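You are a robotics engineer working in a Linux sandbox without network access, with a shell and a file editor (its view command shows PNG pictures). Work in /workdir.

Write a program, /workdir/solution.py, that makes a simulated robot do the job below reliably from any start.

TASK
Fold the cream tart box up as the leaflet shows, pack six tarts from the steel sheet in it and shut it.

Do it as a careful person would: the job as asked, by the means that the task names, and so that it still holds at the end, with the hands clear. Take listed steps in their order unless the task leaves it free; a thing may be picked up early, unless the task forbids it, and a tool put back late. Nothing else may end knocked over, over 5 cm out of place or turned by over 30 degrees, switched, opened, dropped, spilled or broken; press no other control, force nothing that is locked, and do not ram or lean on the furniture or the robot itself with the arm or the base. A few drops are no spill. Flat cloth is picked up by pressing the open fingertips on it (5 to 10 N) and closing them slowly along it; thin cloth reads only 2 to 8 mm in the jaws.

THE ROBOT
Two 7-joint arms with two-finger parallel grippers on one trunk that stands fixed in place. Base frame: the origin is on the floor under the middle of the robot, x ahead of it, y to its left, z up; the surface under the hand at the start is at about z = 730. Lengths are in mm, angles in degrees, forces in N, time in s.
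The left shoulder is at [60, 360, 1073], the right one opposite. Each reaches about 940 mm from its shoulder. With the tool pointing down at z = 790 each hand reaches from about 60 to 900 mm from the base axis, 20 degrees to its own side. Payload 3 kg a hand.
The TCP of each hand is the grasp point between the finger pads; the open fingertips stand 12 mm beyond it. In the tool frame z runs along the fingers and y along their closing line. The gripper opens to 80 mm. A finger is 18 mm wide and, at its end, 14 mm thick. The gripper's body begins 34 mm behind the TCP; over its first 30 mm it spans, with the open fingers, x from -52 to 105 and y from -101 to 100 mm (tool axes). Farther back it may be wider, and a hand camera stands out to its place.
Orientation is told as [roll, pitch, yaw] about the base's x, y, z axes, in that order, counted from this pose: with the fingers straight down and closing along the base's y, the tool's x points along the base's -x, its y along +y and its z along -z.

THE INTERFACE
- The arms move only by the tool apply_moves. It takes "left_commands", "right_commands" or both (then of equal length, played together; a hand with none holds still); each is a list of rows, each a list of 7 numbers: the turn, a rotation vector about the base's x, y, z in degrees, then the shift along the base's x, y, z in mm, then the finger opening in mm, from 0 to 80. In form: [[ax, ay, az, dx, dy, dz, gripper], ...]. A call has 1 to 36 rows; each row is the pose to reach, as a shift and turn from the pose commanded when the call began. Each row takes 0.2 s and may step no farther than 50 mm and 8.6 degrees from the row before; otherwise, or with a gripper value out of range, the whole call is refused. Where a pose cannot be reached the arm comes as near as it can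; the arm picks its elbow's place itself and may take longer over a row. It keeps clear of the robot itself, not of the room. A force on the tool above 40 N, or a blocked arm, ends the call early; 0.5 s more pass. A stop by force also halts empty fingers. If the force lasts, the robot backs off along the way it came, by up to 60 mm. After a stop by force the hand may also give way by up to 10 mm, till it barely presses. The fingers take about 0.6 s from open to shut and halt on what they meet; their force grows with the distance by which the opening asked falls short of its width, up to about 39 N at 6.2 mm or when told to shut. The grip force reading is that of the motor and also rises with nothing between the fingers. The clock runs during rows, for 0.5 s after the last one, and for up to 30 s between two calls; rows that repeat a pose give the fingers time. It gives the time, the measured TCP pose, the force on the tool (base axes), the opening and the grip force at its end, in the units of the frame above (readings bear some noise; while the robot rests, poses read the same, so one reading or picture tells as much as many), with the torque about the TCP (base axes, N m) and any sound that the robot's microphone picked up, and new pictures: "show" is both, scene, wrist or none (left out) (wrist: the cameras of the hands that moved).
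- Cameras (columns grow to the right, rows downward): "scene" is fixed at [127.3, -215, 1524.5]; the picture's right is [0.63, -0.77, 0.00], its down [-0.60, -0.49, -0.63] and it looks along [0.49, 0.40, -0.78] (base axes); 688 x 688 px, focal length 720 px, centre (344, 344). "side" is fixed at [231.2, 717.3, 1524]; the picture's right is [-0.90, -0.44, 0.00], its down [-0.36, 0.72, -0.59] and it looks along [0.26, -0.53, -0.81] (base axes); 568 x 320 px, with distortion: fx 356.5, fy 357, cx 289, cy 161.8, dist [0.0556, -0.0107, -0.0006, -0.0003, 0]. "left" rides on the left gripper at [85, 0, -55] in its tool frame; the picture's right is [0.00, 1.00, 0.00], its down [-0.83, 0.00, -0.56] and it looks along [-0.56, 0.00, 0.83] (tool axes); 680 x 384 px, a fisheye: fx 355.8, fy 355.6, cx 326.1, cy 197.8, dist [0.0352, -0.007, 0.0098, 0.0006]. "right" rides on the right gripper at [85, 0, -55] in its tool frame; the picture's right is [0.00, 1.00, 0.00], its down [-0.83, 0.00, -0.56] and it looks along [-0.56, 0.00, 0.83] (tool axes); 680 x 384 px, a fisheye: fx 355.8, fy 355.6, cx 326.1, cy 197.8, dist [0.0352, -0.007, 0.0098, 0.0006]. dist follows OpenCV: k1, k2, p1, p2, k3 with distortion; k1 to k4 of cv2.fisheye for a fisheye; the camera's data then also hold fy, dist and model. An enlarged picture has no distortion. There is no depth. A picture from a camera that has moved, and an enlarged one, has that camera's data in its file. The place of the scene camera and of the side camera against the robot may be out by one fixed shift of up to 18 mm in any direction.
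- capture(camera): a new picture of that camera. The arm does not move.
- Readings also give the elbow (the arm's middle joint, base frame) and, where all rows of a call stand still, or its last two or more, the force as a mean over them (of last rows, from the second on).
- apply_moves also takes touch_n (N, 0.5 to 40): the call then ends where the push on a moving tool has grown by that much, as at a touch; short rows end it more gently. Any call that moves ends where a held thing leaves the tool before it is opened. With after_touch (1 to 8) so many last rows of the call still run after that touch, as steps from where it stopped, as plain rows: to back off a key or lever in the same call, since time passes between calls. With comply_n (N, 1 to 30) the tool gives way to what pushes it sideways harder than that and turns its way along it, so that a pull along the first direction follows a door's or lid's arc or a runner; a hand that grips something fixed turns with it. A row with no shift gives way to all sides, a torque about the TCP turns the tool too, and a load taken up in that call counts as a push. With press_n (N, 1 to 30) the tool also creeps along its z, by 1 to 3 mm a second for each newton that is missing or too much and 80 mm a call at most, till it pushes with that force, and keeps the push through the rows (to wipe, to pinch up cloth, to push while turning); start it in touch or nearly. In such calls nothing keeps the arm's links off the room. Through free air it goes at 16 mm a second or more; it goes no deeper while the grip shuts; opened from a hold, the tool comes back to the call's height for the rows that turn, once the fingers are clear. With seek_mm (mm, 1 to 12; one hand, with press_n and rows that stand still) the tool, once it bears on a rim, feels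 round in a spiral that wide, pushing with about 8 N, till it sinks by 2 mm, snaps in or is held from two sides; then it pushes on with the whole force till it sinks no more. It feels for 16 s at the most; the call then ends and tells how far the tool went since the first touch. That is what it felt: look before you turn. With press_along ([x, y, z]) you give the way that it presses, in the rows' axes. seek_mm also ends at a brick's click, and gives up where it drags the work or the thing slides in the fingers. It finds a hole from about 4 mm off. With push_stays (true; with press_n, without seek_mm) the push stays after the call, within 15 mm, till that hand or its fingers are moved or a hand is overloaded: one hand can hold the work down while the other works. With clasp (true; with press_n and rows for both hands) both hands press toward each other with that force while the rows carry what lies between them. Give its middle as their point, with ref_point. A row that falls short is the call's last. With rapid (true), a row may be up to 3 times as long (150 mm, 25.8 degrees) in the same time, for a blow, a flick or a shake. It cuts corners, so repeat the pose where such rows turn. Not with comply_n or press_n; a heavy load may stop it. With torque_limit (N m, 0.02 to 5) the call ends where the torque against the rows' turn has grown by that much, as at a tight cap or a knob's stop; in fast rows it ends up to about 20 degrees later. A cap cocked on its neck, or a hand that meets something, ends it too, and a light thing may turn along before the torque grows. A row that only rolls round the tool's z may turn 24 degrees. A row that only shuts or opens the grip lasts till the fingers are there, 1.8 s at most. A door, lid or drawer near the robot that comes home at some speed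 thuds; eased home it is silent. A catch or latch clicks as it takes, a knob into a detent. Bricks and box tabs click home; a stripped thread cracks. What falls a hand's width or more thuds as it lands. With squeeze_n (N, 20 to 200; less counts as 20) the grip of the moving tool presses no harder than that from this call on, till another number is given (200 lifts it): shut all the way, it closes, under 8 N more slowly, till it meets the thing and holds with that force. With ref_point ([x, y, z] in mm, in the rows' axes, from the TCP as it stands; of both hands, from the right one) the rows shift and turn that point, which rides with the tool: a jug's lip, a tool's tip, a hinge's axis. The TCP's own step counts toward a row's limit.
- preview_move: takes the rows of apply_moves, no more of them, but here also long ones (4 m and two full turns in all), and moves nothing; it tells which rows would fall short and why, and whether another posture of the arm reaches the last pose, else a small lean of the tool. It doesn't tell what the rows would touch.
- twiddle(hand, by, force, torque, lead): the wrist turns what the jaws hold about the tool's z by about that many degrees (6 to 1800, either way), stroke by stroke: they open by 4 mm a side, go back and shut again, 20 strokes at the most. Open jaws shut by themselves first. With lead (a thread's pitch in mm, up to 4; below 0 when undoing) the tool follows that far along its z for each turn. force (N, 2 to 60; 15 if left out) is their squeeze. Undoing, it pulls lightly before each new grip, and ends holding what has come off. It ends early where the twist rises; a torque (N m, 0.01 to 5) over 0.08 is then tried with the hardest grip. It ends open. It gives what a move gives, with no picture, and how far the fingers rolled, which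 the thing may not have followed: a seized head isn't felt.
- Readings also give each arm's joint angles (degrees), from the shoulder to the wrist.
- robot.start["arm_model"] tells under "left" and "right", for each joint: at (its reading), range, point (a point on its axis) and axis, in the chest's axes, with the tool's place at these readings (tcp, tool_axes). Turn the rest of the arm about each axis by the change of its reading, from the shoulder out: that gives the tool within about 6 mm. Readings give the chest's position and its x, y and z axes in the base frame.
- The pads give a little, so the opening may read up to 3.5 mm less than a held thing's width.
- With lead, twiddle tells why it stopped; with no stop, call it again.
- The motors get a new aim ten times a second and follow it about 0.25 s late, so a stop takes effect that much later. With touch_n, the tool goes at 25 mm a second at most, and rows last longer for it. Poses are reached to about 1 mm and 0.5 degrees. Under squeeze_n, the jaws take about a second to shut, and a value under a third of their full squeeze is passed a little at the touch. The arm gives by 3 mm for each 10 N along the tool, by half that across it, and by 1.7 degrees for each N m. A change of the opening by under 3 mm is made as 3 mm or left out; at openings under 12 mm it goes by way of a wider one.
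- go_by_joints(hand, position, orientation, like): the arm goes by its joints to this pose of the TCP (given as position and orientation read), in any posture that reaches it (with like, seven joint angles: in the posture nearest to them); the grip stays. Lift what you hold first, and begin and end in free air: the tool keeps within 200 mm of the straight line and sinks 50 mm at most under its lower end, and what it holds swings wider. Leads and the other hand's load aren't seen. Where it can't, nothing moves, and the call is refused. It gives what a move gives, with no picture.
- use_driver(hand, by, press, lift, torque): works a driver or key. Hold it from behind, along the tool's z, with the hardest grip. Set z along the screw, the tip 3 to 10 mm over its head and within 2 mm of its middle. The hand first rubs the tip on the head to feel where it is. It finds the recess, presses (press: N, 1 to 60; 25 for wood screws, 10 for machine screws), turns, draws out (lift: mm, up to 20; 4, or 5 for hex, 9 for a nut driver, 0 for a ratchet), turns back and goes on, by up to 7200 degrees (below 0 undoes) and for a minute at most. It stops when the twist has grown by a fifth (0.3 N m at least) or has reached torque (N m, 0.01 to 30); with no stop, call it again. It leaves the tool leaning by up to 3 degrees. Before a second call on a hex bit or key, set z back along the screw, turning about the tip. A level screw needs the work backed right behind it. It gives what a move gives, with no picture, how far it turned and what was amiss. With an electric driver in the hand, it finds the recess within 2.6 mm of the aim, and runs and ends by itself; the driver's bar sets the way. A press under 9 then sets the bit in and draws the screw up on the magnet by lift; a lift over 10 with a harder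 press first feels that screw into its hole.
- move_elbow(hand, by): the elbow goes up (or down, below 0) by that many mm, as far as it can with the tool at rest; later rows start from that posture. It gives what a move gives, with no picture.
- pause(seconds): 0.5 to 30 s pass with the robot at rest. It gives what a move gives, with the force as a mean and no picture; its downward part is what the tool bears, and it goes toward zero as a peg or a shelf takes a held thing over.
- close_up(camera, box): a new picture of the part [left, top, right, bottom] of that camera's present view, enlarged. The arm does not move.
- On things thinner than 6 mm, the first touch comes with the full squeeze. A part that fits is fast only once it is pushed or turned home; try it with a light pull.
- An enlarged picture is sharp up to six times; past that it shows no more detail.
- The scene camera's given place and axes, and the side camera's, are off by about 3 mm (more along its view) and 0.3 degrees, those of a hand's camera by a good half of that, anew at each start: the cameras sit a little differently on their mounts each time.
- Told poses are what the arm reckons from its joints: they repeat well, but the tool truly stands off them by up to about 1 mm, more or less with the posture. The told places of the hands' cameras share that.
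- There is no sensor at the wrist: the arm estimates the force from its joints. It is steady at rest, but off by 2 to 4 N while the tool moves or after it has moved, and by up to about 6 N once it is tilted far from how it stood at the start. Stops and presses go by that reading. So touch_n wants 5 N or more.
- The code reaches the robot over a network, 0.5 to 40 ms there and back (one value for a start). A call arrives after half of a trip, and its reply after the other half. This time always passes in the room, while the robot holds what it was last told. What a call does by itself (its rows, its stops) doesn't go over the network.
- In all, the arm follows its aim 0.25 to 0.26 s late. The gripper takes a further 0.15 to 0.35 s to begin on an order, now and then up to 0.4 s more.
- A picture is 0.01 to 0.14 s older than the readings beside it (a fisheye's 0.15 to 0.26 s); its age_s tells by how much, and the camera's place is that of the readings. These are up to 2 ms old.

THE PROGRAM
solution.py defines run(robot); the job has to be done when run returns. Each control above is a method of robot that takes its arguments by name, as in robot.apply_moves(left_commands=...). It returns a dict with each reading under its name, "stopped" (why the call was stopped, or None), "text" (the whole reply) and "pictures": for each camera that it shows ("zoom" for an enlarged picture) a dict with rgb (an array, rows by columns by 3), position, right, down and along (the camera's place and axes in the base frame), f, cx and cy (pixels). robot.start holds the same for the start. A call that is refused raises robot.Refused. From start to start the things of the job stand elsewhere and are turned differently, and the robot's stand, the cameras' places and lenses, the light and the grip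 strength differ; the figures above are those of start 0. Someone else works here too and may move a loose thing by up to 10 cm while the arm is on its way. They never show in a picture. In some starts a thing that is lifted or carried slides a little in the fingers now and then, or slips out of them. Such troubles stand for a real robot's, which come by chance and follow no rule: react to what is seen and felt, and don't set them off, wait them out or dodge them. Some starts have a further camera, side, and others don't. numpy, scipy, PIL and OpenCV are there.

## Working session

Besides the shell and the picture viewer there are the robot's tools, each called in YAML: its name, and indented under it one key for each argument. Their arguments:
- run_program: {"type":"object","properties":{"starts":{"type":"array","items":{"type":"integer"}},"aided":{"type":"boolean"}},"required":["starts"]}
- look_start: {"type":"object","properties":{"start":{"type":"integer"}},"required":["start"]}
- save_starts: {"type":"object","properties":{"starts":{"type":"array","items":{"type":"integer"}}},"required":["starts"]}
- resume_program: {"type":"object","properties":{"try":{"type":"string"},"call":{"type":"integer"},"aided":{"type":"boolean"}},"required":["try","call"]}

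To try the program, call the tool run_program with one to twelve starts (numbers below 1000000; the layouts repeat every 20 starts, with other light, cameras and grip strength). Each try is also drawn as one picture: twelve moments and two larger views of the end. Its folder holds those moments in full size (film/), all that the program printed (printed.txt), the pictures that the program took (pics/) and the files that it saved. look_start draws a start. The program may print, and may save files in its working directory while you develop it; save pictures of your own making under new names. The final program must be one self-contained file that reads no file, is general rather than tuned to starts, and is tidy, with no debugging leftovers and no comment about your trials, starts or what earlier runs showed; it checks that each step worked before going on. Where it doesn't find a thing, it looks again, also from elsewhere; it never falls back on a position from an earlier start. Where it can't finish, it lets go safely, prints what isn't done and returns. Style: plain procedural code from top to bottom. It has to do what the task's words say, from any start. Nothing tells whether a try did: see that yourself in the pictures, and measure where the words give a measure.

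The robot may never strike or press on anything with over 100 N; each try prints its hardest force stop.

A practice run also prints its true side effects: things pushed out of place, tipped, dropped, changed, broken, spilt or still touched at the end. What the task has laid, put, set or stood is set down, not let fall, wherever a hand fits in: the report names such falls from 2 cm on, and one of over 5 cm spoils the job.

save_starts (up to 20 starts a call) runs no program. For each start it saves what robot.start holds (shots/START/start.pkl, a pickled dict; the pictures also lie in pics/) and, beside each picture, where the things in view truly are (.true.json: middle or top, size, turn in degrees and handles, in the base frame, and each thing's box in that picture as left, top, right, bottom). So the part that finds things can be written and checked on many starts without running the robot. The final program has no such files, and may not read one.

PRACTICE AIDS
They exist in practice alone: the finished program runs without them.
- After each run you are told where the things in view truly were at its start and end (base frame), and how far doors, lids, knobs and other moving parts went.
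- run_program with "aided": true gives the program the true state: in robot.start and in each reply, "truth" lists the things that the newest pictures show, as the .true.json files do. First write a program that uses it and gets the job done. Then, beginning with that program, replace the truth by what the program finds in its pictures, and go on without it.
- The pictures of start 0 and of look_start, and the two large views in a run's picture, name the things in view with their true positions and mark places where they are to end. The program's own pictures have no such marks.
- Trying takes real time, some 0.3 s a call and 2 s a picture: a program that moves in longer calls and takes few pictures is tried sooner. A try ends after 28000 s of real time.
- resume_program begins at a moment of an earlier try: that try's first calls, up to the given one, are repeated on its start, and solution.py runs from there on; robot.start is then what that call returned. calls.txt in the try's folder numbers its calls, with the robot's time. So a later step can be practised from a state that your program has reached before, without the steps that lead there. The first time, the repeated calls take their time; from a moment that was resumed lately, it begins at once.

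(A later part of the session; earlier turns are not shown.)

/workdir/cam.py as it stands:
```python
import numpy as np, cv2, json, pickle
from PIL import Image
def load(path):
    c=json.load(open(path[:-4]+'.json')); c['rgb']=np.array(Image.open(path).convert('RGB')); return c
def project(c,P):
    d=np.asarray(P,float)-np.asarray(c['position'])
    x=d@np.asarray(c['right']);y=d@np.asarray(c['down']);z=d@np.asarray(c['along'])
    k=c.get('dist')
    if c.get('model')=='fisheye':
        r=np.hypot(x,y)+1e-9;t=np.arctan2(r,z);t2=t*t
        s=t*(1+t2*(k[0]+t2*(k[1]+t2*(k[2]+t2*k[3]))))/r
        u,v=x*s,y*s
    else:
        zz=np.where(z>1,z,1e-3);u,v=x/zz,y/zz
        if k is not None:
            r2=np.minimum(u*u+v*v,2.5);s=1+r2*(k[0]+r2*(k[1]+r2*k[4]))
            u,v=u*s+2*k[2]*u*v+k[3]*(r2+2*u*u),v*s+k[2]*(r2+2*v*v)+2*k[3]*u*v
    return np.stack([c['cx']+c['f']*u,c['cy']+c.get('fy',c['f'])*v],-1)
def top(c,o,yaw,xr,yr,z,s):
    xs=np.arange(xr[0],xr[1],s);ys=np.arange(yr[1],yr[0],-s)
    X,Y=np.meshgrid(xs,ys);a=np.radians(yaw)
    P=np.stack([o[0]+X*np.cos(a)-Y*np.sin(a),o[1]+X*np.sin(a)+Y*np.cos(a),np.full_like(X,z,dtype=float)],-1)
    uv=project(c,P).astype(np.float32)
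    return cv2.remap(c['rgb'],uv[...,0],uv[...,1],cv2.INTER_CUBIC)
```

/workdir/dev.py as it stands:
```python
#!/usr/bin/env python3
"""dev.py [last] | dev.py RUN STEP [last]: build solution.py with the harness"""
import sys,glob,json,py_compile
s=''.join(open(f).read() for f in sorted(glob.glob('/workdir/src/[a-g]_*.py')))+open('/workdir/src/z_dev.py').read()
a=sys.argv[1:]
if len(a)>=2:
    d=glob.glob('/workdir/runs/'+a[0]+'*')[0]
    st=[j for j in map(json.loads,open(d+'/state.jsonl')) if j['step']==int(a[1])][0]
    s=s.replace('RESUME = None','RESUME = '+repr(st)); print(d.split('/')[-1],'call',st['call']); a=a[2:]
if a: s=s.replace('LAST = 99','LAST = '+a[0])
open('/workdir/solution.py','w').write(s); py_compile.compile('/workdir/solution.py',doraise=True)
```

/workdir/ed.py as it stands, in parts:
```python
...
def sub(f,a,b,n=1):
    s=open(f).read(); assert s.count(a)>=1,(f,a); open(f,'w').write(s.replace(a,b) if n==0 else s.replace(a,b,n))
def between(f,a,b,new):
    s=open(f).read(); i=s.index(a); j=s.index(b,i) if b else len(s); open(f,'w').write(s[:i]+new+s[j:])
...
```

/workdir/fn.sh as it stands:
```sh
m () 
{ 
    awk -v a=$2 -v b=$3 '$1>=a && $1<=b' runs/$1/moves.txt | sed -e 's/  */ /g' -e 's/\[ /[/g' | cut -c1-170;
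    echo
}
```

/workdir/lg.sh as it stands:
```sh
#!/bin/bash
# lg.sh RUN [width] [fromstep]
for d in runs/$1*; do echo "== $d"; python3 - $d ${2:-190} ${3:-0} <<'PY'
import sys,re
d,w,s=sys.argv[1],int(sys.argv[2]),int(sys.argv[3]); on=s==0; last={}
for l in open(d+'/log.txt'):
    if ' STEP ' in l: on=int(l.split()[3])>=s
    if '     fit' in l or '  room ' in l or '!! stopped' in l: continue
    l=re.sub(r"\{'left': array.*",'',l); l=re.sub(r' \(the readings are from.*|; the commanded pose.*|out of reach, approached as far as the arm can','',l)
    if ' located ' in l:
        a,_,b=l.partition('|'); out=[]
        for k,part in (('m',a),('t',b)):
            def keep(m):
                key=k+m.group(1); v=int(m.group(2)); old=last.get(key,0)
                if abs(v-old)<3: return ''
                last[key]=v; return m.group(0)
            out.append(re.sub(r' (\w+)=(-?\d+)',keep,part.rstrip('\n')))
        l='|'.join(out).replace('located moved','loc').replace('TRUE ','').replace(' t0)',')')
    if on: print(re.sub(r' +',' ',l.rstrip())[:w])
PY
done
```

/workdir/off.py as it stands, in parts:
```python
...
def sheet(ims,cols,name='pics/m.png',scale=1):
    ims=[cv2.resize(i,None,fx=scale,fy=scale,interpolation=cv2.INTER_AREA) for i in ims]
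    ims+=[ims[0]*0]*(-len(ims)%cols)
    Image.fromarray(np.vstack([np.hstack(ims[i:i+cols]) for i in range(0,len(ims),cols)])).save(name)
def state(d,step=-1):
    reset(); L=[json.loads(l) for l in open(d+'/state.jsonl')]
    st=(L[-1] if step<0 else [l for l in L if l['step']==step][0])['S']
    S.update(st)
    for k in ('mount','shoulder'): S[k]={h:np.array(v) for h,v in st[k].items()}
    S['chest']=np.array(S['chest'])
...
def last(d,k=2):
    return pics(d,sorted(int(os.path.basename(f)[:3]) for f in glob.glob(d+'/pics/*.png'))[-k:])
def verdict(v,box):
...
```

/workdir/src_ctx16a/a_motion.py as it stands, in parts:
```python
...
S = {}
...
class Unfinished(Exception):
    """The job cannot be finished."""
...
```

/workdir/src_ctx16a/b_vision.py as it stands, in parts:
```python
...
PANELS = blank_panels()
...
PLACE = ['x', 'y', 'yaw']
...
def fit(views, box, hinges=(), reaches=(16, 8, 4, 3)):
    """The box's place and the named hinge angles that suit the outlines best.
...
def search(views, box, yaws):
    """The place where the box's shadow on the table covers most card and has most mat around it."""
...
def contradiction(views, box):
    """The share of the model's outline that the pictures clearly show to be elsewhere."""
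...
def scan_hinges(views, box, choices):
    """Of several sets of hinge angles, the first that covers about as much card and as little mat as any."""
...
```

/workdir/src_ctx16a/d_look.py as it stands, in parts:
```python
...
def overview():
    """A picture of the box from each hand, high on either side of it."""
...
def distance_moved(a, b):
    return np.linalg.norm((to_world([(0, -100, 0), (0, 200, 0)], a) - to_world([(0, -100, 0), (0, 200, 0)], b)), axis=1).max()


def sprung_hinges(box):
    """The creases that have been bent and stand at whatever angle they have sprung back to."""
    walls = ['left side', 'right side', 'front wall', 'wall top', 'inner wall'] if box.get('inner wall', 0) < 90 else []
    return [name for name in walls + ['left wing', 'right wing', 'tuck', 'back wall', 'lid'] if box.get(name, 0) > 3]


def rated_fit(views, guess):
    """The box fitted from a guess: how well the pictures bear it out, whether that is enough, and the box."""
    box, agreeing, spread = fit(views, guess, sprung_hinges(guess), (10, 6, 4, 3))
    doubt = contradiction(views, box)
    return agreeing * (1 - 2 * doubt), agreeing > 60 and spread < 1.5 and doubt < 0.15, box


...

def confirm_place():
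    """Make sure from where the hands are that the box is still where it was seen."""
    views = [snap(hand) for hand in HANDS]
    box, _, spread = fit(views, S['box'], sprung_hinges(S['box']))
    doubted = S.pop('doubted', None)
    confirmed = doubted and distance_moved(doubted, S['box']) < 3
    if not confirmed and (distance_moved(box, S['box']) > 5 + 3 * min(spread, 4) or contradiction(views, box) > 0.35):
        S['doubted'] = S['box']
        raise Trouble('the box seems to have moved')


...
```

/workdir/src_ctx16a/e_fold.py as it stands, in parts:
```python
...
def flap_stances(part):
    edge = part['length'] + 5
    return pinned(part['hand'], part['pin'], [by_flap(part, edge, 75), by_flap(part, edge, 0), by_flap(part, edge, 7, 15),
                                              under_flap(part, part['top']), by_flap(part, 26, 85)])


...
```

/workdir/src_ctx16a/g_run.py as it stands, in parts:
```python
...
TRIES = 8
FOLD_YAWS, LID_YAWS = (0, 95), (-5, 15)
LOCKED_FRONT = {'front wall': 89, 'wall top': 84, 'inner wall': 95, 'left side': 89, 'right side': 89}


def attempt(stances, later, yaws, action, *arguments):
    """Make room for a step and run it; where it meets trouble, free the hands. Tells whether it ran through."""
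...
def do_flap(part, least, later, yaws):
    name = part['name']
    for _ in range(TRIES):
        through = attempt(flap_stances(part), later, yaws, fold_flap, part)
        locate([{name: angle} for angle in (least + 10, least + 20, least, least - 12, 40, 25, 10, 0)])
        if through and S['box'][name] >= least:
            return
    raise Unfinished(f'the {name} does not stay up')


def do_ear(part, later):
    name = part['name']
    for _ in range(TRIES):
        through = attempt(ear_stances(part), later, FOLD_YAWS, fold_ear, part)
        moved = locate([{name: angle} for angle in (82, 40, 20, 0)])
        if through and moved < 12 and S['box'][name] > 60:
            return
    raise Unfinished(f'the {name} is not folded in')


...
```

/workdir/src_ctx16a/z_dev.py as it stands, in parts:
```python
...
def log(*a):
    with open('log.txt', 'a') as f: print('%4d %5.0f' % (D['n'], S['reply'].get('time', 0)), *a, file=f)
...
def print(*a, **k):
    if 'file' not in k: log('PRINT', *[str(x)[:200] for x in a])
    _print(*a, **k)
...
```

```bash
cd /workdir; cat > t16a.py <<'E'
from off import *
ims=[]
for r,pl in (('runs/120_start58',(455.2,239.7,9.3)),('runs/120_start59',(466.7,203.1,15.1))):
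    state(r); b={**S['box'],**dict(zip(PLACE,pl))}
    if '59' in r: b['right back ear']=82
    print(b)
    for v in last(r): ims.append(verdict(v,b))
sheet(ims,2)
E
python3 t16a.py; grep -n 'located\|STEP\|carry' runs/120_start59/log.txt | cut -c1-200 | tail -8
```

```text
{'x': 455.2, 'y': 239.7, 'yaw': 9.3, 'left side': 86.70597944592531, 'right side': 88.16471971769792}
{'x': 466.7, 'y': 203.1, 'yaw': 15.1, 'left side': 86.78769968664214, 'right side': 87.17976427328199, 'right back ear': 82}
12:  35    82   located moved 1.6 (540.6 247.8 26.2) ls=86 | TRUE (541 250 26 t0) lfe=-13 ls=87 lbe=-13
13:  35    82 STEP 2 do_flap right side
14:  35    82   carry to [528. 206.  56.]
19:  47   104   located moved 2.1 (526.3 205.7 55.7) ls=87 | TRUE (526 208 56 t0) lfe=-13 ls=88 lbe=-13
26:  75   169   located moved 2.7 (528.9 206.9 56.2) ls=87 rs=87 | TRUE (529 209 57 t0) lfe=-13 ls=87 lbe=-13 rbe=-12 rfe=-12 rs=87
27:  75   169 STEP 3 do_ear right back ear
28:  75   169   carry to [462. 203.  14.]
33:  87   191   located moved 1.5 (460.7 202.8 13.9) ls=87 rs=94 | TRUE (462 205 14 t0) lfe=-13 ls=88 lbe=-13 rbe=-12 rfe=-12 rs=87
```

View /workdir/pics/m.png

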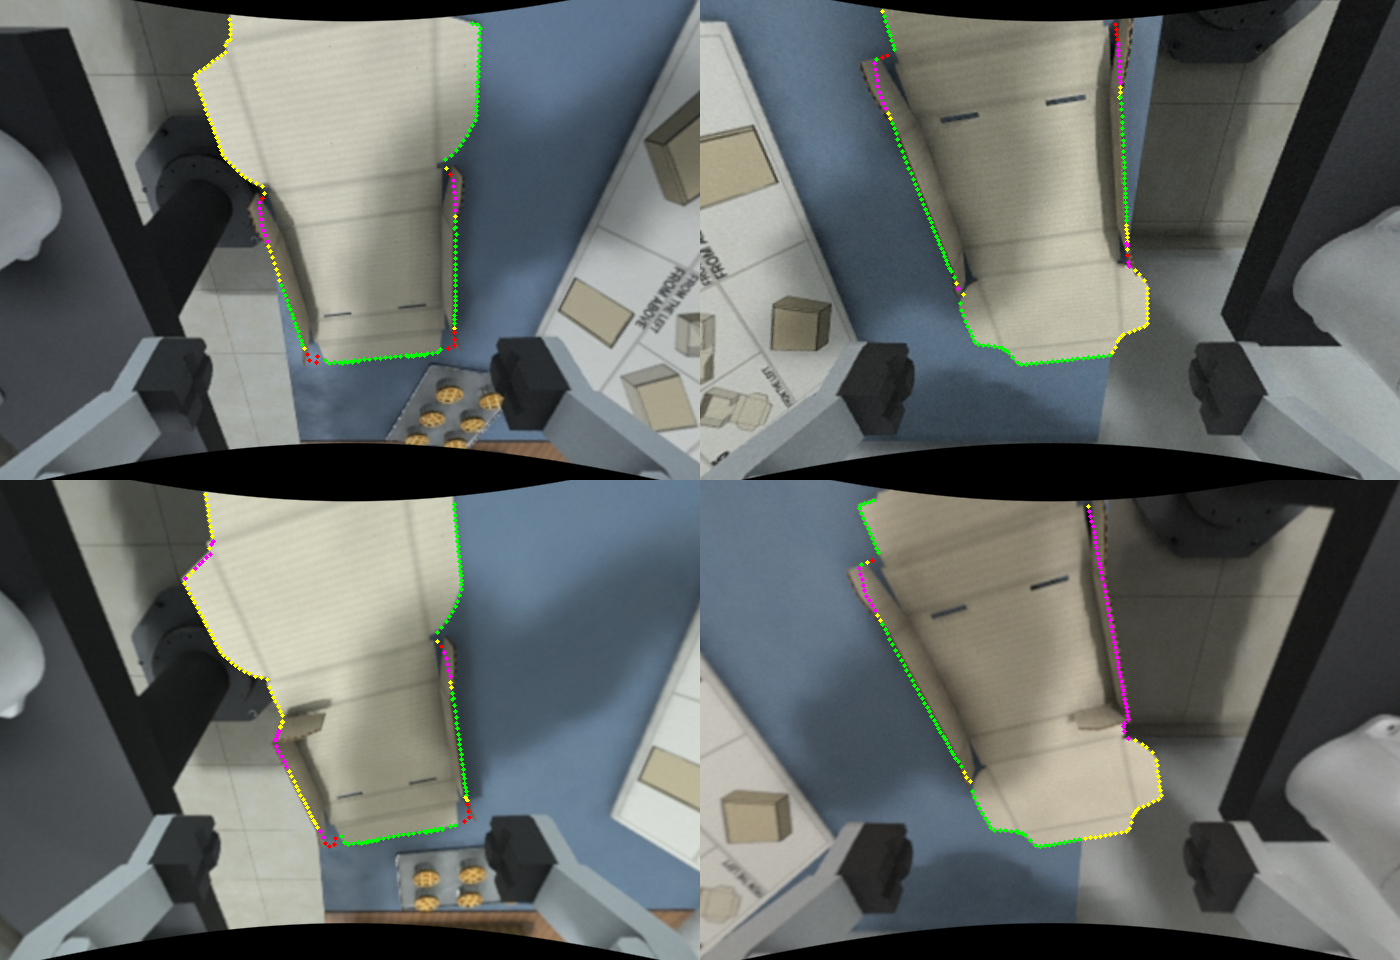

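```bash
cd /workdir; cat ed.py; . fn.sh; m 120_start52 262 273; m 120_start53 180 190; m 120_start57 204 214; m 120_start43 400 407; m 120_start44 31 36
```

```text
import re
def sub(f,a,b,n=1):
    s=open(f).read(); assert s.count(a)>=1,(f,a); open(f,'w').write(s.replace(a,b) if n==0 else s.replace(a,b,n))
def between(f,a,b,new):
    s=open(f).read(); i=s.index(a); j=s.index(b,i) if b else len(s); open(f,'w').write(s[:i]+new+s[j:])
A,B,C,Dl,E,F,G,Zd=['/workdir/src/'+x for x in ('a_motion.py','b_vision.py','c_plan.py','d_look.py','e_fold.py','f_pack.py','g_run.py','z_dev.py')]
262 545.3 lock_front L [25.8 98.3 6. ] F [1.3 0.9 13.2] g79.9/0.0 tl -2 ey 367 | R* [-68.7 -64.5 11.4] F [1. 1.7 0.8] g25.6/1.8 tl -4 ey -97 | 
263 546.6 lock_front L [25.8 97.9 6. ] F [1.7 0.3 13.8] g79.9/0.0 tl -2 ey 366 | R* [-68.4 -66.2 10.9] F [0.6 1.7 0.4] g22.7/13.3 tl -3 ey -99 | 
264 548.4 lock_front L [25.5 97.3 5.9] F [1.3 -0.5 13.6] g79.9/0.1 tl -2 ey 366 | R* [-68.1 -67.7 13.1] F [1.1 2.3 0.2] g20.2/15.8 tl -3 ey -100 | 
265 549.7 lock_front L [25.5 97.3 5.9] F [1.1 -0.6 13.7] g79.9/0.0 tl -2 ey 366 | R* [-67.8 -68.6 15. ] F [1.1 4.2 -0.1] g18.0/16.9 tl -3 ey -101 | 
266 551.1 lock_front L [25.4 97.2 5.9] F [0.6 -1.2 13.7] g79.9/0.1 tl -2 ey 366 | R* [-68.2 -69.7 16.6] F [2.4 3.8 -2. ] g15.8/17.1 tl -3 ey -102 | 
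267 552.9 lock_front L [25.3 97. 5.9] F [-0.2 -0.8 14.1] g79.9/0.1 tl -2 ey 366 | R* [-68. -71. 18.] F [1.7 2.4 -2. ] g12.6/14.0 tl -3 ey -102 | 
268 553.9 lock_front L [25.8 97.7 6.2] F [0.7 2.1 2.4] g79.9/0.0 tl -2 ey 366 | R* [-69.1 -73.8 14.3] F [1. -1.9 -2.6] g9.0/22.1 tl -3 ey -102 | 
269 555.0 leave_front L* [25.8 97.7 5.9] F [2.5 2.7 12.8] g79.9/0.1 tl -2 ey 366 | R [-69.1 -73.7 14.6] F [-0.4 -4. -2.6] g9.0/28.9 tl -3 ey -102 | 
270 557.8 leave_front L [25.8 97.7 5.9] F [2.5 2.2 13.3] g79.9/0.0 tl -2 ey 366 | R* [-68.5 -73.5 63.2] F [0.8 0.4 -3.1] g79.9/0.0 tl -3 ey -121 | 
271 559.9 leave_front L [25.8 97.7 5.9] F [2.2 2.8 12.6] g79.9/0.1 tl -2 ey 366 | R* [-67.8 -177.9 86.1] F [-0.4 0.5 -1.8] g79.9/0.1 tl -2 ey -179 | 
272 560.8 let_go L* [25.8 97.7 5.7] F [-1.4 2.1 20.8] g79.9/0.0 tl -2 ey 366 | R [-67.1 -178.3 86.3] F [-0.4 0.1 -2. ] g79.9/0.1 tl -3 ey -179 | 
273 562.5 let_go L [25.8 97.6 5.7] F [-1.4 2.4 20.3] g79.9/0.0 tl -2 ey 366 | R* [-67.9 -178.6 90.3] F [-0.1 0.3 -2.7] g79.9/0.1 tl -2 ey -181 | 

180 370.4 lift_front_edge L [26.5 100.8 5.8] F [-0.6 7.4 21.4] g79.7/0.0 tl 2 ey 351 | R* [-17.6 -165.9 47.6] F [-1.1 -6.9 0. ] g12.6/0.1 tl 3 ey -204 | 
181 372.8 lift_front_edge L [26.6 100.8 5.8] F [-1.1 7.4 22.4] g79.7/0.1 tl 2 ey 351 | R* [-18.3 -198.2 3.7] F [-0.3 2. 2.8] g13.6/0.0 tl 4 ey -205 | 
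182 373.7 ease_pin L* [26.2 99.7 6.1] F [2.3 3.6 13.9] g79.7/0.0 tl 2 ey 351 | R [-18.3 -198.1 3.7] F [-0.6 1.6 3.3] g13.8/0.0 tl 4 ey -205 | 
183 381.8 roll_front L [26.1 99.7 6.1] F [1.6 3.8 14.5] g79.9/0.0 tl 2 ey 351 | R* [-67.9 -69.3 55. ] F [0.8 -0.4 4.8] g38.2/0.4 tl 2 ey -168 | 
184 384.6 roll_front L [26.1 99.5 6.1] F [1.6 3.3 14.4] g79.9/0.1 tl 2 ey 351 | R* [-68.3 -69.9 13. ] F [1.4 1.6 5.1] g38.4/0.9 tl -4 ey -130 | 
185 385.4 lock_front L [26. 99.3 6.5] F [0.3 -1.3 2. ] g80.1/0.1 tl 2 ey 351 | R* [-67.9 -67.7 12.1] F [1.5 1.1 -1.2] g26.5/2.4 tl -4 ey -129 | 
186 387.2 leave_front L* [26.1 99.2 6.1] F [-0.8 3.6 12.5] g80.1/0.0 tl 2 ey 351 | R [-68.2 -67.5 12.8] F [0.3 -0.1 2. ] g25.8/2.0 tl -3 ey -130 | 
187 389.9 leave_front L [26.1 98.9 6. ] F [-0.5 3.4 12.2] g80.1/0.1 tl 2 ey 351 | R* [-68.5 -67.8 60.7] F [0.1 1.1 -1.4] g80.1/0.0 tl -3 ey -148 | 
188 392.0 leave_front L [26.1 98.8 6. ] F [0.9 2.5 12.1] g80.1/0.0 tl 3 ey 351 | R* [-68.2 -178.9 84.4] F [0.6 1.1 -0.2] g80.1/0.0 tl -3 ey -206 | 
189 393.0 let_go L* [26.1 98.8 5.9] F [-1.5 0.4 19.4] g80.1/0.0 tl 2 ey 351 | R [-68.5 -178.9 84.9] F [0.1 0.6 -0.3] g80.1/0.0 tl -3 ey -206 | 
190 394.7 let_go L [26.2 98.8 5.9] F [-1.3 0.6 19.2] g80.1/0.0 tl 2 ey 351 | R* [-68.8 -179.2 90.3] F [0.3 0.6 -1.7] g80.1/0.1 tl -3 ey -209 | 

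204 429.1 lift_front_edge L [26.7 101.1 5.9] F [-2.4 6.9 22.1] g79.9/0.2 tl -2 ey 303 | R* [-18.3 -165. 49.1] F [1.1 -2.2 0.6] g13.9/0.0 tl 5 ey -230 | 
205 431.5 lift_front_edge L [26.7 101. 5.9] F [-3.4 7.1 23.4] g79.9/0.3 tl -2 ey 303 | R* [-18.9 -197.8 4. ] F [-0.9 4.7 5.2] g13.9/0.0 tl 6 ey -233 | 
206 432.4 ease_pin L* [26.7 100.4 6. ] F [-1.2 4.1 14.9] g79.9/0.2 tl -2 ey 303 | R [-18.9 -197.8 4. ] F [-1.7 4.5 5.9] g13.9/0.0 tl 6 ey -233 | 
207 440.5 roll_front L [26.8 100. 6. ] F [-1.4 3.5 14.5] g79.9/0.1 tl -2 ey 303 | R* [-68.2 -69.4 55.2] F [1.4 3.9 3.1] g38.6/1.0 tl 5 ey -196 | 
208 443.2 roll_front L [26.6 99.8 6. ] F [-0.8 2.5 13.7] g79.9/0.1 tl -2 ey 303 | R* [-68.1 -69.4 11.9] F [2.2 4.8 2.9] g38.6/0.8 tl -1 ey -156 | 
209 444.2 lock_front L [25.7 99.1 6.7] F [-0.6 -1.3 1.6] g79.9/0.1 tl -2 ey 303 | R* [-68.8 -64.7 10.8] F [0.2 0.8 0.4] g25.4/3.0 tl -2 ey -151 | 
210 445.4 leave_front L* [25.5 99.3 5.9] F [-3.8 3.7 17.2] g79.9/0.1 tl -2 ey 303 | R [-69. -64.2 11.1] F [2.5 0.8 0.1] g25.4/3.3 tl -2 ey -151 | 
211 448.1 leave_front L [25.7 99. 5.9] F [-3.1 3.2 17. ] g79.9/0.0 tl -2 ey 303 | R* [-69.1 -64.1 62.3] F [-0.3 3.1 -2.1] g79.4/0.1 tl -2 ey -172 | 
212 450.2 leave_front L [25.7 99. 5.9] F [-3.7 3.9 17.3] g79.9/0.2 tl -2 ey 303 | R* [-68.3 -178.3 85.1] F [2.2 3.3 0.3] g79.4/0.0 tl -2 ey -228 | 
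213 451.1 let_go L* [25.7 99. 5.8] F [-4.7 -0.6 23.2] g79.9/0.0 tl -2 ey 303 | R [-68.1 -178.3 85.1] F [2.4 3.8 0.5] g79.4/0.1 tl -2 ey -228 | 
214 452.8 let_go L [25.7 99. 5.8] F [-4.4 -0.8 22.7] g79.9/0.0 tl -2 ey 303 | R* [-67.4 -178.5 90.3] F [1.6 3.1 -0.4] g79.4/0.0 tl -2 ey -231 | 

402 826.5 pinch_side L [-0.3 300.4 75.5] F [0.2 1.2 -0.3] g60.1/0.1 tl -0 ey 397 | R* [-91.7 -25.4 16.2] F [-0.6 -0.1 1. ] g35.1/0.1 tl 2 ey -143 | 
403 829.2 pinch_side L [-0.3 300.5 75.4] F [-0.1 1. -0.5] g60.1/0.0 tl -0 ey 397 | R* [-91.4 -25.1 16.4] F [-0.8 -0.2 1.1] g2.7/21.0 tl 2 ey -143 | 
404 830.4 raise_back L [-0.3 300.5 75.5] F [-0.1 1. -0.5] g60.1/0.0 tl -0 ey 397 | R* [-90.8 -24.6 15.8] F [-2.7 -1.9 8.8] g2.7/20.3 tl 2 ey -143 | 
405 831.9 skim_height L* [0.1 300.1 1.6] F [0.6 -0.1 0.7] g60.1/0.1 tl 0 ey 425 | R [-90.8 -24.6 15.8] F [-0.8 -1.2 8.4] g2.7/21.1 tl 2 ey -143 | 
406 833.3 skim_height L* [-0.3 300.3 0.4] F [0.2 1.1 0.1] g59.8/0.2 tl 0 ey 425 | R [-90.8 -24.7 15.8] F [-0.6 -0.4 1.1] g2.7/21.1 tl 2 ey -143 | 
407 836.5 let_go L* [-1. 300.4 90. ] F [0.1 0.2 -1.1] g60.1/0.1 tl -0 ey 393 | R* [-91. -24.7 89.6] F [0.4 1. 0.4] g26.9/0.1 tl 2 ey -166 | 

33 49.1 slide L* [118.7 99.2 6.9] F [0.4 -1.8 1. ] g14.1/0.1 tl -5 ey 291 | R* [-19.7 -150.2 7.4] F [-1. 0.6 -0.4] g13.7/0.1 tl -2 ey -174 | 
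34 50.5 slide L* [118.6 99.4 3.5] F [-2.2 -1.6 9.3] g14.1/0.0 tl -5 ey 292 | R* [-19.4 -150.1 3.2] F [-2.7 -0.4 3.3] g13.3/0.1 tl -2 ey -172 | 
35 55.4 slide L* [75.5 187.5 3.6] F [0.3 -2.2 1.9] g14.1/0.2 tl -3 ey 335 | R* [-26.4 -78.9 3.4] F [0.2 -0.7 2. ] g13.7/0.3 tl -1 ey -149 | 
36 58.1 let_go L* [76.3 186.9 89.4] F [-0.4 -1.5 -0.2] g14.1/0.0 tl -3 ey 348 | R* [-25.6 -79.3 89.5] F [0.3 0.9 -1. ] g13.7/0.0 tl -1 ey -187 | 
```

```bash
cd /workdir; python3 - <<'E'
import glob,re,collections
cnt=collections.Counter(); tot=collections.Counter()
for d in sorted(glob.glob('runs/1[0-2]*')):
    r=int(d[5:8])
    if r<102: continue
    try: mv={l.split()[0]:l for l in open(d+'/moves.txt')}
    except: continue
    for l in open(d+'/log.txt'):
        if '!!' in l and 'passed its limit' in l:
            n=l.split()[0]; m=mv.get(n,'? ? ?'); prev=mv.get(str(int(n)-1),'? ? ?')
            print(d[5:],n,m.split()[2],re.search(r'row \d+ \(\w+',l)[0], '|prev', re.findall(r'F \[[^\]]*\]',re.sub(' +',' ',prev)))
E
```

```text
105_start45 18 slide row 27 (left |prev ['F [-1.6 -0.5 8.6]', 'F [-0.5 -3.9 9.9]']
106_start45 19 slide row 34 (right |prev ['F [-2. 0.8 9.6]', 'F [-0.7 -0.8 7.1]']
106_start45 349 roll_front row 36 (right |prev ['F [-2.4 0.6 25.1]', 'F [ 1.3 -0.9 3.1]']
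106_start45 368 roll_front row 36 (right |prev ['F [-5.1 3.2 27.6]', 'F [-1.1 1.1 2.4]']
106_start45 386 roll_front row 36 (right |prev ['F [-4.1 0.6 26.1]', 'F [ 0.5 -0.1 1.2]']
106_start45 405 roll_front row 36 (right |prev ['F [-2.7 0.7 23. ]', 'F [-1. -0.7 2.8]']
106_start51 220 roll_front row 3 (left |prev ['F [-1.5 5. 22.6]', 'F [-0.9 1.2 2.7]']
106_start51 240 roll_front row 36 (right |prev ['F [-6.6 3.2 22.6]', 'F [-0.9 0.3 -0.8]']
106_start51 258 roll_front row 36 (right |prev ['F [-7.3 2.5 23.1]', 'F [-1.9 -1.3 -0.1]']
106_start51 277 roll_front row 36 (right |prev ['F [-8. 2.5 27.6]', 'F [-0.5 -0.4 -0.5]']
106_start51 296 roll_front row 36 (right |prev ['F [-7.8 2.2 24.7]', 'F [-1. -0.4 -3.3]']
106_start51 314 roll_front row 36 (right |prev ['F [-7.9 2.7 24.6]', 'F [-0.1 0.6 0.2]']
106_start51 333 roll_front row 36 (right |prev ['F [-7.7 1.9 25.1]', 'F [-0.7 -1. -0.2]']
106_start51 351 roll_front row 36 (right |prev ['F [-7. 1.7 27.7]', 'F [-2.5 -1.6 0.2]']
106_start56 329 skim_height row 7 (left |prev ['F [0.5 0.2 0.5]', 'F [-2.7 -2.8 8.2]']
108_start51 263 roll_front row 2 (right |prev []
111_start47 246 roll_front row 3 (right |prev []
112_start47 250 roll_front row 3 (right |prev []
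120_start43 406 skim_height row 5 (left |prev ['F [ 0.6 -0.1 0.7]', 'F [-0.8 -1.2 8.4]']
120_start44 35 slide row 22 (right |prev ['F [-2.2 -1.6 9.3]', 'F [-2.7 -0.4 3.3]']
120_start52 268 lock_front row 3 (left |prev ['F [-0.2 -0.8 14.1]', 'F [ 1.7 2.4 -2. ]']
120_start53 185 lock_front row 2 (left |prev ['F [ 1.6 3.3 14.4]', 'F [1.4 1.6 5.1]']
120_start57 209 lock_front row 3 (left |prev ['F [-0.8 2.5 13.7]', 'F [2.2 4.8 2.9]']
```

```bash
cd /workdir; cat > e.py <<'E'
from ed import *
sub(Dl,"""    return [name for name in walls + ['left wing', 'right wing', 'tuck', 'back wall', 'lid'] if box.get(name, 0) > 3]
""","""    splayed = [name for name in PANELS if name.endswith('ear') and box.get(name, 0) < -3]
    return splayed + [name for name in walls + ['left wing', 'right wing', 'tuck', 'back wall', 'lid'] if box.get(name, 0) > 3]
""")
between(Dl,'def rated_fit','def confirm_place','''def rated_fit(views, guess, most_doubt):
    """The box fitted from a guess: how well the pictures bear it out, whether that is enough, and the box."""
    box, agreeing, spread = fit(views, guess, sprung_hinges(guess), (10, 6, 4, 3))
    doubt = contradiction(views, box)
    return agreeing * (1 - 2 * doubt), agreeing > 60 and spread < 1.5 and doubt < most_doubt, box


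def locate(choices=({},)):
    """Look where the box is and, if a hand got to work on it, which set of hinge angles it has. Gives how far it has moved."""
    before, choices = S['box'], choices if S['at work'] else [{}]
    for span, most_doubt in ((0, 0.15), (24, 0.15), (60, 0.2), (60, 0.28)):
        views = overview()
        expected = {**before, **choices[0]}
        found = search(views, expected, before['yaw'] + np.arange(-span, span + 1, 4)) if span else expected
        places = [before, fit(views, found)[0]]
        guesses = [scan_hinges(views, place, choices) for place in places]
        if span:
            guesses += [{**place, **choice} for place in places for choice in choices]
        _, enough, S['box'] = max((rated_fit(views, guess, most_doubt) for guess in guesses), key=lambda rating: rating[0])
        if enough:
            return distance_moved(before, S['box'])
        if not span:
            S['box'] = before
    raise Unfinished('the box cannot be made out')


''')
sub(G,"""    name = part['name']
    for _ in range(TRIES):
        through = attempt(flap_stances(part), later, yaws, fold_flap, part)
        locate([{name: angle} for angle in (least + 10, least + 20, least, least - 12, 40, 25, 10, 0)])
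""","""    name = part['name']
    ears = [ear for ear, panel in PANELS.items() if panel[0] == name]
    choices = [{name: angle, **dict.fromkeys(ears, EAR_SPLAY if angle > 60 else 0)}
               for angle in (least + 10, least + 20, least, least - 12, 40, 25, 10, 0)]
    for _ in range(TRIES):
        through = attempt(flap_stances(part), later, yaws, fold_flap, part)
        locate(choices)
""")
sub(G,"for angle in (82, 40, 20, 0)])","for angle in (86, 40, 20, 0, EAR_SPLAY)])")
sub(G,"FOLD_YAWS, LID_YAWS = (0, 95), (-5, 15)\n","FOLD_YAWS, LID_YAWS = (0, 95), (-5, 15)\nEAR_SPLAY = -13\n")
E
PYTHONPATH=. python3 e.py; cat > t16a.py <<'E'
from off import *
ims=[]
for r,pl in (('runs/120_start58',(455.2,239.7,9.3)),('runs/120_start59',(466.7,203.1,15.1))):
    state(r); b={**S['box'],**dict(zip(PLACE,pl)),**{n:-13 for n in PANELS if n.endswith('ear')}}
    if '59' in r: b['right back ear']=86
    vs=last(r); r_=rated_fit(vs,b,0.15); print(r_, contradiction(vs,r_[2]), S['edge'])
    for v in vs: ims.append(verdict(v,r_[2]))
sheet(ims,2,scale=0.7)
E
python3 t16a.py; ./lg.sh 120_start45 170 12 | head -50
```

```text
(np.float64(273.02836879432624), np.True_, {'x': 455.16160835890435, 'y': 239.58413620391704, 'yaw': 9.253044180721941, 'left side': 86.74354688542246, 'right side': 86.92351654707151, 'left back ear': -13.122421034251945, 'left front ear': -13.307824911495972, 'right back ear': -10.654064924185752, 'right front ear': -13.248276948419539}) 0.014184397163120567 338.0
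(np.float64(209.8846153846154), np.True_, {'x': 466.6054602521399, 'y': 203.03078225288044, 'yaw': 15.128753527610986, 'left side': 86.64230129659066, 'right side': 78.71766093616495, 'left back ear': -12.853696118146207, 'left front ear': -13.248618779301507, 'right back ear': 86, 'right front ear': -11.755636935248992}) 0.009615384615384616 386.0
== runs/120_start45
 434 887 STEP 12 do_tarts
 437 889 loc 0.5 (436.7 248.4 15.3) tuck=62 | (437 248 15)
 440 894 tarts in [] out [[469.0, -156.0], [541.0, -167.0], [398.0, -145.0], [481.0, -84.0], [552.0, -95.0], [409.0, -72.0]] TRUE [[553.0, -94.0, 744.0], [409.0, -72.0, 7
 440 894 spot [-47 27 -45]
 472 932 loc 0.6 (436.5 247.9 15.3) | (437 248 15)
 475 937 tarts in [[-48.0, 26.0]] out [[469.0, -156.0], [541.0, -167.0], [398.0, -145.0], [481.0, -84.0], [552.0, -95.0]] TRUE [[384.0, 262.0, 743.0], [542.0, -167.0, 744
 475 937 spot [ 0 27 45]
 497 964 NOT HELD [[384.0, 262.0, 743.0], [437.0, 202.0, 743.0], [397.0, -145.0, 744.0], [470.0, -156.0, 744.0], [542.0, -167.0, 744.0], [553.0, -94.0, 744.0]]
 499 965 NOT HELD [[384.0, 262.0, 743.0], [437.0, 202.0, 743.0], [397.0, -145.0, 744.0], [470.0, -156.0, 744.0], [542.0, -167.0, 744.0], [553.0, -94.0, 744.0]]
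 499 965 PRINT Trouble: the tart has slipped
 505 973 loc 0.4 (436.8 248.1 15.3) | (437 248 15)
 508 978 tarts in [[-13.0, -44.0], [-48.0, 26.0]] out [[470.0, -156.0], [541.0, -167.0], [398.0, -145.0], [552.0, -95.0]] TRUE [[384.0, 262.0, 743.0], [437.0, 202.0, 743.
 508 978 spot [ 0 27 45]
 537 1013 loc 0.2 (436.6 248.2 15.3) | (437 248 15)
 540 1018 tarts in [[-13.0, -44.0], [-48.0, 26.0], [-2.0, 26.0]] out [[469.0, -156.0], [541.0, -167.0], [398.0, -145.0]] TRUE [[384.0, 262.0, 743.0], [437.0, 202.0, 743.0
 540 1018 spot [47 27 45]
 567 1049 loc 0.3 (436.8 247.9 15.3) | (437 248 15)
 570 1054 tarts in [[-13.0, -44.0], [-48.0, 26.0], [-1.0, 26.0], [46.0, 27.0]] out [[470.0, -156.0], [541.0, -167.0]] TRUE [[384.0, 262.0, 743.0], [437.0, 202.0, 743.0], 
 570 1054 spot [-49 -19 45]
 597 1085 loc 0.5 (436.4 247.8 15.2) | (436 247 15)
 600 1090 tarts in [[-13.0, -43.0], [-50.0, -19.0], [-48.0, 26.0], [-1.0, 26.0], [46.0, 27.0]] out [[541.0, -167.0]] TRUE [[383.0, 262.0, 743.0], [436.0, 202.0, 743.0], [
 600 1090 spot [ 47 -22 45]
 618 1115 NOT HELD [[383.0, 262.0, 743.0], [436.0, 202.0, 743.0], [429.0, 274.0, 743.0], [474.0, 286.0, 743.0], [393.0, 217.0, 743.0], [520.0, -80.0, 744.0]]
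 620 1116 NOT HELD [[383.0, 262.0, 743.0], [436.0, 202.0, 743.0], [429.0, 274.0, 743.0], [474.0, 286.0, 743.0], [393.0, 217.0, 743.0], [520.0, -80.0, 744.0]]
 620 1116 PRINT Trouble: the tart has slipped
 625 1123 loc 0.1 (436.5 247.8 15.2) | (436 247 15)
 629 1130 tarts in [[-13.0, -43.0], [-50.0, -19.0], [-48.0, 26.0], [-1.0, 26.0], [46.0, 27.0]] out [[520.0, -80.0]] TRUE [[383.0, 262.0, 743.0], [436.0, 202.0, 743.0], [4
 629 1130 spot [ 47 -22 45]
 654 1157 loc 0.2 (436.4 248.0 15.2) | (436 247 15)
 657 1163 tarts in [[-13.0, -43.0], [-50.0, -19.0], [47.0, -21.0], [-48.0, 26.0], [-1.0, 26.0], [46.0, 27.0]] out [] TRUE [[383.0, 262.0, 743.0], [436.0, 202.0, 743.0], [
 657 1163 STEP 13 do_lid
 682 1220 loc 2.5 (437.1 245.6 15.3) rw=88 tuck=67 bw=88 lid=88 | (437 246 15) bw=87 tuck=87 lid=93
 682 1220 PRINT The box is folded, packed and shut.
```

```bash
cd /workdir; ./dev.py
```

```text
(no output)
```

run_program:
  starts: [140,141,142,146,147,149,150,154,155,156,158,159]
  aided: true

```text
start 140: the program ran to its end; ended at 1093 s after 618 calls; force stops 0; side effects: none; picture: runs/121_start140/film.png
truly, at the start (base frame, mm): cream tart box middle [540.0, 284.0, 731.0], turned -22.0 degrees; tart middle [479.0, 15.0, 744.0], turned 94.0 degrees; cream tart box inside top [541.0, 286.0, 733.0], turned -22.0 degrees; tart middle [557.0, -53.0, 744.0], turned 169.0 degrees; tart middle [484.0, -59.0, 744.0], turned 119.0 degrees; tart middle [630.0, -48.0, 744.0], turned -141.0 degrees; tart middle [624.0, 26.0, 744.0], turned -166.0 degrees; tart middle [552.0, 20.0, 744.0], turned 144.0 degrees; cream tart box back wall middle [577.0, 376.0, 731.0], turned to -0.0 degrees (shut 90.0, open 0.0); cream tart box right back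 ear middle [683.0, 332.0, 731.0], turned to 0.0 degrees (shut 90.0, open 0.0); cream tart box right side middle [646.0, 241.0, 731.0], turned to 0.0 degrees (shut 90.0, open 0.0); cream tart box lid middle [613.0, 463.0, 731.0], turned to 0.0 degrees (shut 90.0, open 0.0); basket middle [605.0, -275.0, 748.0], turned -90.0 degrees; cream tart box right lid wing middle [710.0, 426.0, 731.0], turned to 0.0 degrees (shut 90.0, open 0.0); cream tart box left back ear middle [472.0, 418.0, 731.0], turned to 0.0 degrees (shut 90.0, open 0.0); cream tart box left side middle [434.0, 327.0, 731.0], turned to 0.0 degrees (shut 90.0, open 0.0)
truly, at the end (base frame, mm): cream tart box middle [540.0, 183.0, 731.0], turned 16.0 degrees; tart middle [488.0, 197.0, 743.0], turned -164.0 degrees; cream tart box inside top [540.0, 185.0, 733.0], turned 16.0 degrees; tart middle [533.0, 210.0, 743.0], turned 145.0 degrees; tart middle [577.0, 223.0, 743.0], turned 94.0 degrees; tart middle [500.0, 150.0, 743.0], turned -141.0 degrees; tart middle [544.0, 164.0, 743.0], turned 158.0 degrees; tart middle [591.0, 175.0, 743.0], turned 120.0 degrees; cream tart box wall top middle [560.0, 112.0, 777.0], turned to 86.1 degrees (shut 90.0, open 0.0); cream tart box lid middle [538.0, 190.0, 777.0], turned to 92.8 degrees (shut 90.0, open 0.0); cream tart box lid flap middle [558.0, 120.0, 758.0], turned to 86.7 degrees (shut 90.0, open 0.0); cream tart box inner wall middle [559.0, 116.0, 755.0], turned to 93.0 degrees (shut 90.0, open 0.0); cream tart box left front ear middle [499.0, 96.0, 754.0], turned to 89.6 degrees (shut 90.0, open 0.0); cream tart box front wall middle [561.0, 109.0, 754.0], turned to 89.4 degrees (shut 90.0, open 0.0); cream tart box left lid wing middle [455.0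, 164.0, 759.0], turned to 91.0 degrees (shut 90.0, open 0.0); cream tart box left side middle [452.0, 159.0, 754.0], turned to 90.0 degrees (shut 90.0, open 0.0)
truly, parts that move: cream tart box back wall turns from 90 (shut) to 0 (open) degrees: -0 at the start, -0.5 to 90.5 on the way, 87.2 at the end; cream tart box right back ear turns from 90 (shut) to 0 (open) degrees: 0 at the start, -23.8 to 145.9 on the way, 89.3 at the end; cream tart box right side turns from 90 (shut) to 0 (open) degrees: 0 at the start, 0 to 144.5 on the way, 89.4 at the end; cream tart box lid turns from 90 (shut) to 0 (open) degrees: 0 at the start, -0.3 to 92.8 on the way, 92.8 at the end; cream tart box right lid wing turns from 90 (shut) to 0 (open) degrees: 0 at the start, 0 to 153 on the way, 91.3 at the end; cream tart box left back ear turns from 90 (shut) to 0 (open) degrees: 0 at the start, -23.4 to 146.9 on the way, 89.4 at the end; cream tart box left side turns from 90 (shut) to 0 (open) degrees: 0 at the start, -0.1 to 144.4 on the way, 90 at the end; cream tart box left lid wing turns from 90 (shut) to 0 (open) degrees: 0 at the start, -0.2 to 152.6 on the way, 91 at the end
Trouble: the box seems to have moved
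The box is folded, packed and shut.

start 141: the program ran to its end; ended at 1088 s after 612 calls; force stops 1, the hardest at 43 N; side effects: none; picture: runs/121_start141/film.png
truly, at the start (base frame, mm): cream tart box middle [488.0, 308.0, 731.0], turned 43.0 degrees; tart middle [587.0, 66.0, 744.0], turned -149.0 degrees; cream tart box inside top [487.0, 309.0, 733.0], turned 43.0 degrees; tart middle [451.0, 14.0, 744.0], turned 111.0 degrees; tart middle [477.0, -55.0, 744.0], turned 136.0 degrees; tart middle [545.0, -29.0, 744.0], turned -174.0 degrees; tart middle [519.0, 40.0, 744.0], turned 161.0 degrees; tart middle [613.0, -4.0, 744.0], turned -124.0 degrees; cream tart box back wall middle [421.0, 381.0, 731.0], turned to -0.0 degrees (shut 90.0, open 0.0); cream tart box right side middle [572.0, 385.0, 731.0], turned to 0.0 degrees (shut 90.0, open 0.0); cream tart box front wall middle [555.0, 235.0, 731.0], turned to -0.0 degrees (shut 90.0, open 0.0); cream tart box left side middle [404.0, 231.0, 731.0], turned to 0.0 degrees (shut 90.0, open 0.0); cream tart box right back ear middle [505.0, 458.0, 731.0], turned to 0.0 degrees (shut 90.0, open 0.0); cream tart box wall top middle [573.0, 216.0, 731.0], turned to -0.0 degrees (shut 90.0, open 0.0); cream tart box left back ear middle [337.0, 304.0, 731.0], turned to 0.0 degrees (shut 90.0, open 0.0); cream tart box right front ear middle [641.0, 310.0, 731.0], turned to -0.0 degrees (shut 90.0, open 0.0)
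truly, at the end (base frame, mm): cream tart box middle [478.0, 224.0, 731.0], turned 15.0 degrees; tart middle [426.0, 239.0, 743.0], turned -149.0 degrees; cream tart box inside top [478.0, 225.0, 733.0], turned 15.0 degrees; tart middle [471.0, 251.0, 743.0], turned 161.0 degrees; tart middle [516.0, 264.0, 743.0], turned 111.0 degrees; tart middle [439.0, 191.0, 743.0], turned -124.0 degrees; tart middle [484.0, 204.0, 743.0], turned -173.0 degrees; tart middle [529.0, 216.0, 743.0], turned 136.0 degrees; cream tart box wall top middle [498.0, 153.0, 777.0], turned to 86.7 degrees (shut 90.0, open 0.0); cream tart box lid middle [477.0, 230.0, 775.0], turned to 93.7 degrees (shut 90.0, open 0.0); cream tart box lid flap middle [496.0, 161.0, 756.0], turned to 85.9 degrees (shut 90.0, open 0.0); cream tart box inner wall middle [497.0, 156.0, 755.0], turned to 92.4 degrees (shut 90.0, open 0.0); cream tart box left front ear middle [437.0, 136.0, 754.0], turned to 89.6 degrees (shut 90.0, open 0.0); cream tart box front wall middle [499.0, 149.0, 754.0], turned to 89.4 degrees (shut 90.0, open 0.0); cream tart box left lid wing middle [394.0, 205.0, 758.0], turned to 91.7 degrees (shut 90.0, open 0.0); cream tart box left side middle [390.0, 199.0, 754.0], turned to 89.9 degrees (shut 90.0, open 0.0)
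truly, parts that move: cream tart box back wall turns from 90 (shut) to 0 (open) degrees: -0 at the start, -0.3 to 90.6 on the way, 87.3 at the end; cream tart box right side turns from 90 (shut) to 0 (open) degrees: 0 at the start, 0 to 146.5 on the way, 89.5 at the end; cream tart box front wall turns from 90 (shut) to 0 (open) degrees: -0 at the start, -0 to 90.7 on the way, 89.4 at the end; cream tart box left side turns from 90 (shut) to 0 (open) degrees: 0 at the start, -0.1 to 144.6 on the way, 89.9 at the end; cream tart box right back ear turns from 90 (shut) to 0 (open) degrees: 0 at the start, -27.9 to 145.4 on the way, 89.4 at the end; cream tart box wall top turns from 90 (shut) to 0 (open) degrees: -0 at the start, -0 to 97.5 on the way, 86.7 at the end; cream tart box left back ear turns from 90 (shut) to 0 (open) degrees: 0 at the start, -24.1 to 145.6 on the way, 89.4 at the end; cream tart box right front ear turns from 90 (shut) to 0 (open) degrees: -0 at the start, -27.9 to 151.3 on the way, 89.6 at the end
Trouble: stopped in row 21 (left hand): the force on the tool passed its limit at 43 N (the readings are from after the stop); the commanded pose is now the measured one
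The box is folded, packed and shut.

start 142: the program ran to its end; ended at 1136 s after 657 calls; force stops 0; side effects: none; picture: runs/121_start142/film.png
truly, at the start (base frame, mm): cream tart box middle [468.0, 257.0, 731.0], turned -9.0 degrees; tart middle [393.0, -12.0, 744.0], turned -17.0 degrees; cream tart box inside top [469.0, 258.0, 733.0], turned -9.0 degrees; tart middle [317.0, -83.0, 744.0], turned 8.0 degrees; tart middle [390.0, -86.0, 744.0], turned -42.0 degrees; tart middle [320.0, -9.0, 744.0], turned 33.0 degrees; tart middle [466.0, -15.0, 744.0], turned -67.0 degrees; tart middle [463.0, -89.0, 744.0], turned -92.0 degrees; leaflet middle [750.0, 259.0, 863.0], turned -95.0 degrees; cream tart box right back ear middle [596.0, 336.0, 731.0], turned to 0.0 degrees (shut 90.0, open 0.0); cream tart box right lid wing middle [602.0, 434.0, 731.0], turned to 0.0 degrees (shut 90.0, open 0.0); cream tart box back wall middle [484.0, 355.0, 731.0], turned to -0.0 degrees (shut 90.0, open 0.0); cream tart box right side middle [581.0, 238.0, 731.0], turned to 0.0 degrees (shut 90.0, open 0.0); basket middle [455.0, -325.0, 748.0], turned -90.0 degrees; cream tart box lid middle [499.0, 447.0, 731.0], turned to 0.0 degrees (shut 90.0, open 0.0); steel sheet middle [391.0, -49.0, 734.0], turned 88.0 degrees
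truly, at the end (base frame, mm): cream tart box middle [439.0, 244.0, 731.0], turned 15.0 degrees; tart middle [387.0, 258.0, 743.0], turned 33.0 degrees; cream tart box inside top [439.0, 245.0, 733.0], turned 15.0 degrees; tart middle [432.0, 272.0, 743.0], turned -17.0 degrees; tart middle [478.0, 284.0, 743.0], turned -67.0 degrees; tart middle [445.0, 224.0, 743.0], turned -42.0 degrees; tart middle [491.0, 237.0, 743.0], turned -91.0 degrees; cream tart box wall top middle [459.0, 173.0, 777.0], turned to 86.0 degrees (shut 90.0, open 0.0); cream tart box lid middle [437.0, 251.0, 776.0], turned to 93.0 degrees (shut 90.0, open 0.0); cream tart box lid flap middle [456.0, 181.0, 758.0], turned to 86.6 degrees (shut 90.0, open 0.0); cream tart box inner wall middle [458.0, 176.0, 755.0], turned to 93.1 degrees (shut 90.0, open 0.0); cream tart box left front ear middle [398.0, 156.0, 754.0], turned to 89.6 degrees (shut 90.0, open 0.0); cream tart box front wall middle [459.0, 170.0, 754.0], turned to 89.4 degrees (shut 90.0, open 0.0); cream tart box left lid wing middle [355.0, 225.0, 759.0], turned to 91.6 degrees (shut 90.0, open 0.0); cream tart box left side middle [351.0, 219.0, 754.0], turned to 89.8 degrees (shut 90.0, open 0.0); cream tart box right front ear middle [519.0, 190.0, 754.0], turned to 89.6 degrees (shut 90.0, open 0.0)
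truly, parts that move: cream tart box right back ear turns from 90 (shut) to 0 (open) degrees: 0 at the start, -27.6 to 151 on the way, 89.3 at the end; cream tart box right lid wing turns from 90 (shut) to 0 (open) degrees: 0 at the start, 0 to 152.2 on the way, 90.7 at the end; cream tart box back wall turns from 90 (shut) to 0 (open) degrees: -0 at the start, -0.8 to 90.6 on the way, 87.2 at the end; cream tart box right side turns from 90 (shut) to 0 (open) degrees: 0 at the start, 0 to 145.9 on the way, 89.4 at the end; cream tart box lid turns from 90 (shut) to 0 (open) degrees: 0 at the start, 0 to 93 on the way, 93 at the end; cream tart box left lid wing turns from 90 (shut) to 0 (open) degrees: 0 at the start, -0.2 to 153.5 on the way, 91.6 at the end; cream tart box left back ear turns from 90 (shut) to 0 (open) degrees: 0 at the start, -36.2 to 149.2 on the way, 89.4 at the end; cream tart box lid flap turns from 90 (shut) to 0 (open) degrees: 0 at the start, 0 to 120.1 on the way, 86.6 at the end
The box is folded, packed and shut.

start 146: the program ran to its end; ended at 1027 s after 572 calls; force stops 0; side effects: none; picture: runs/121_start146/film.png
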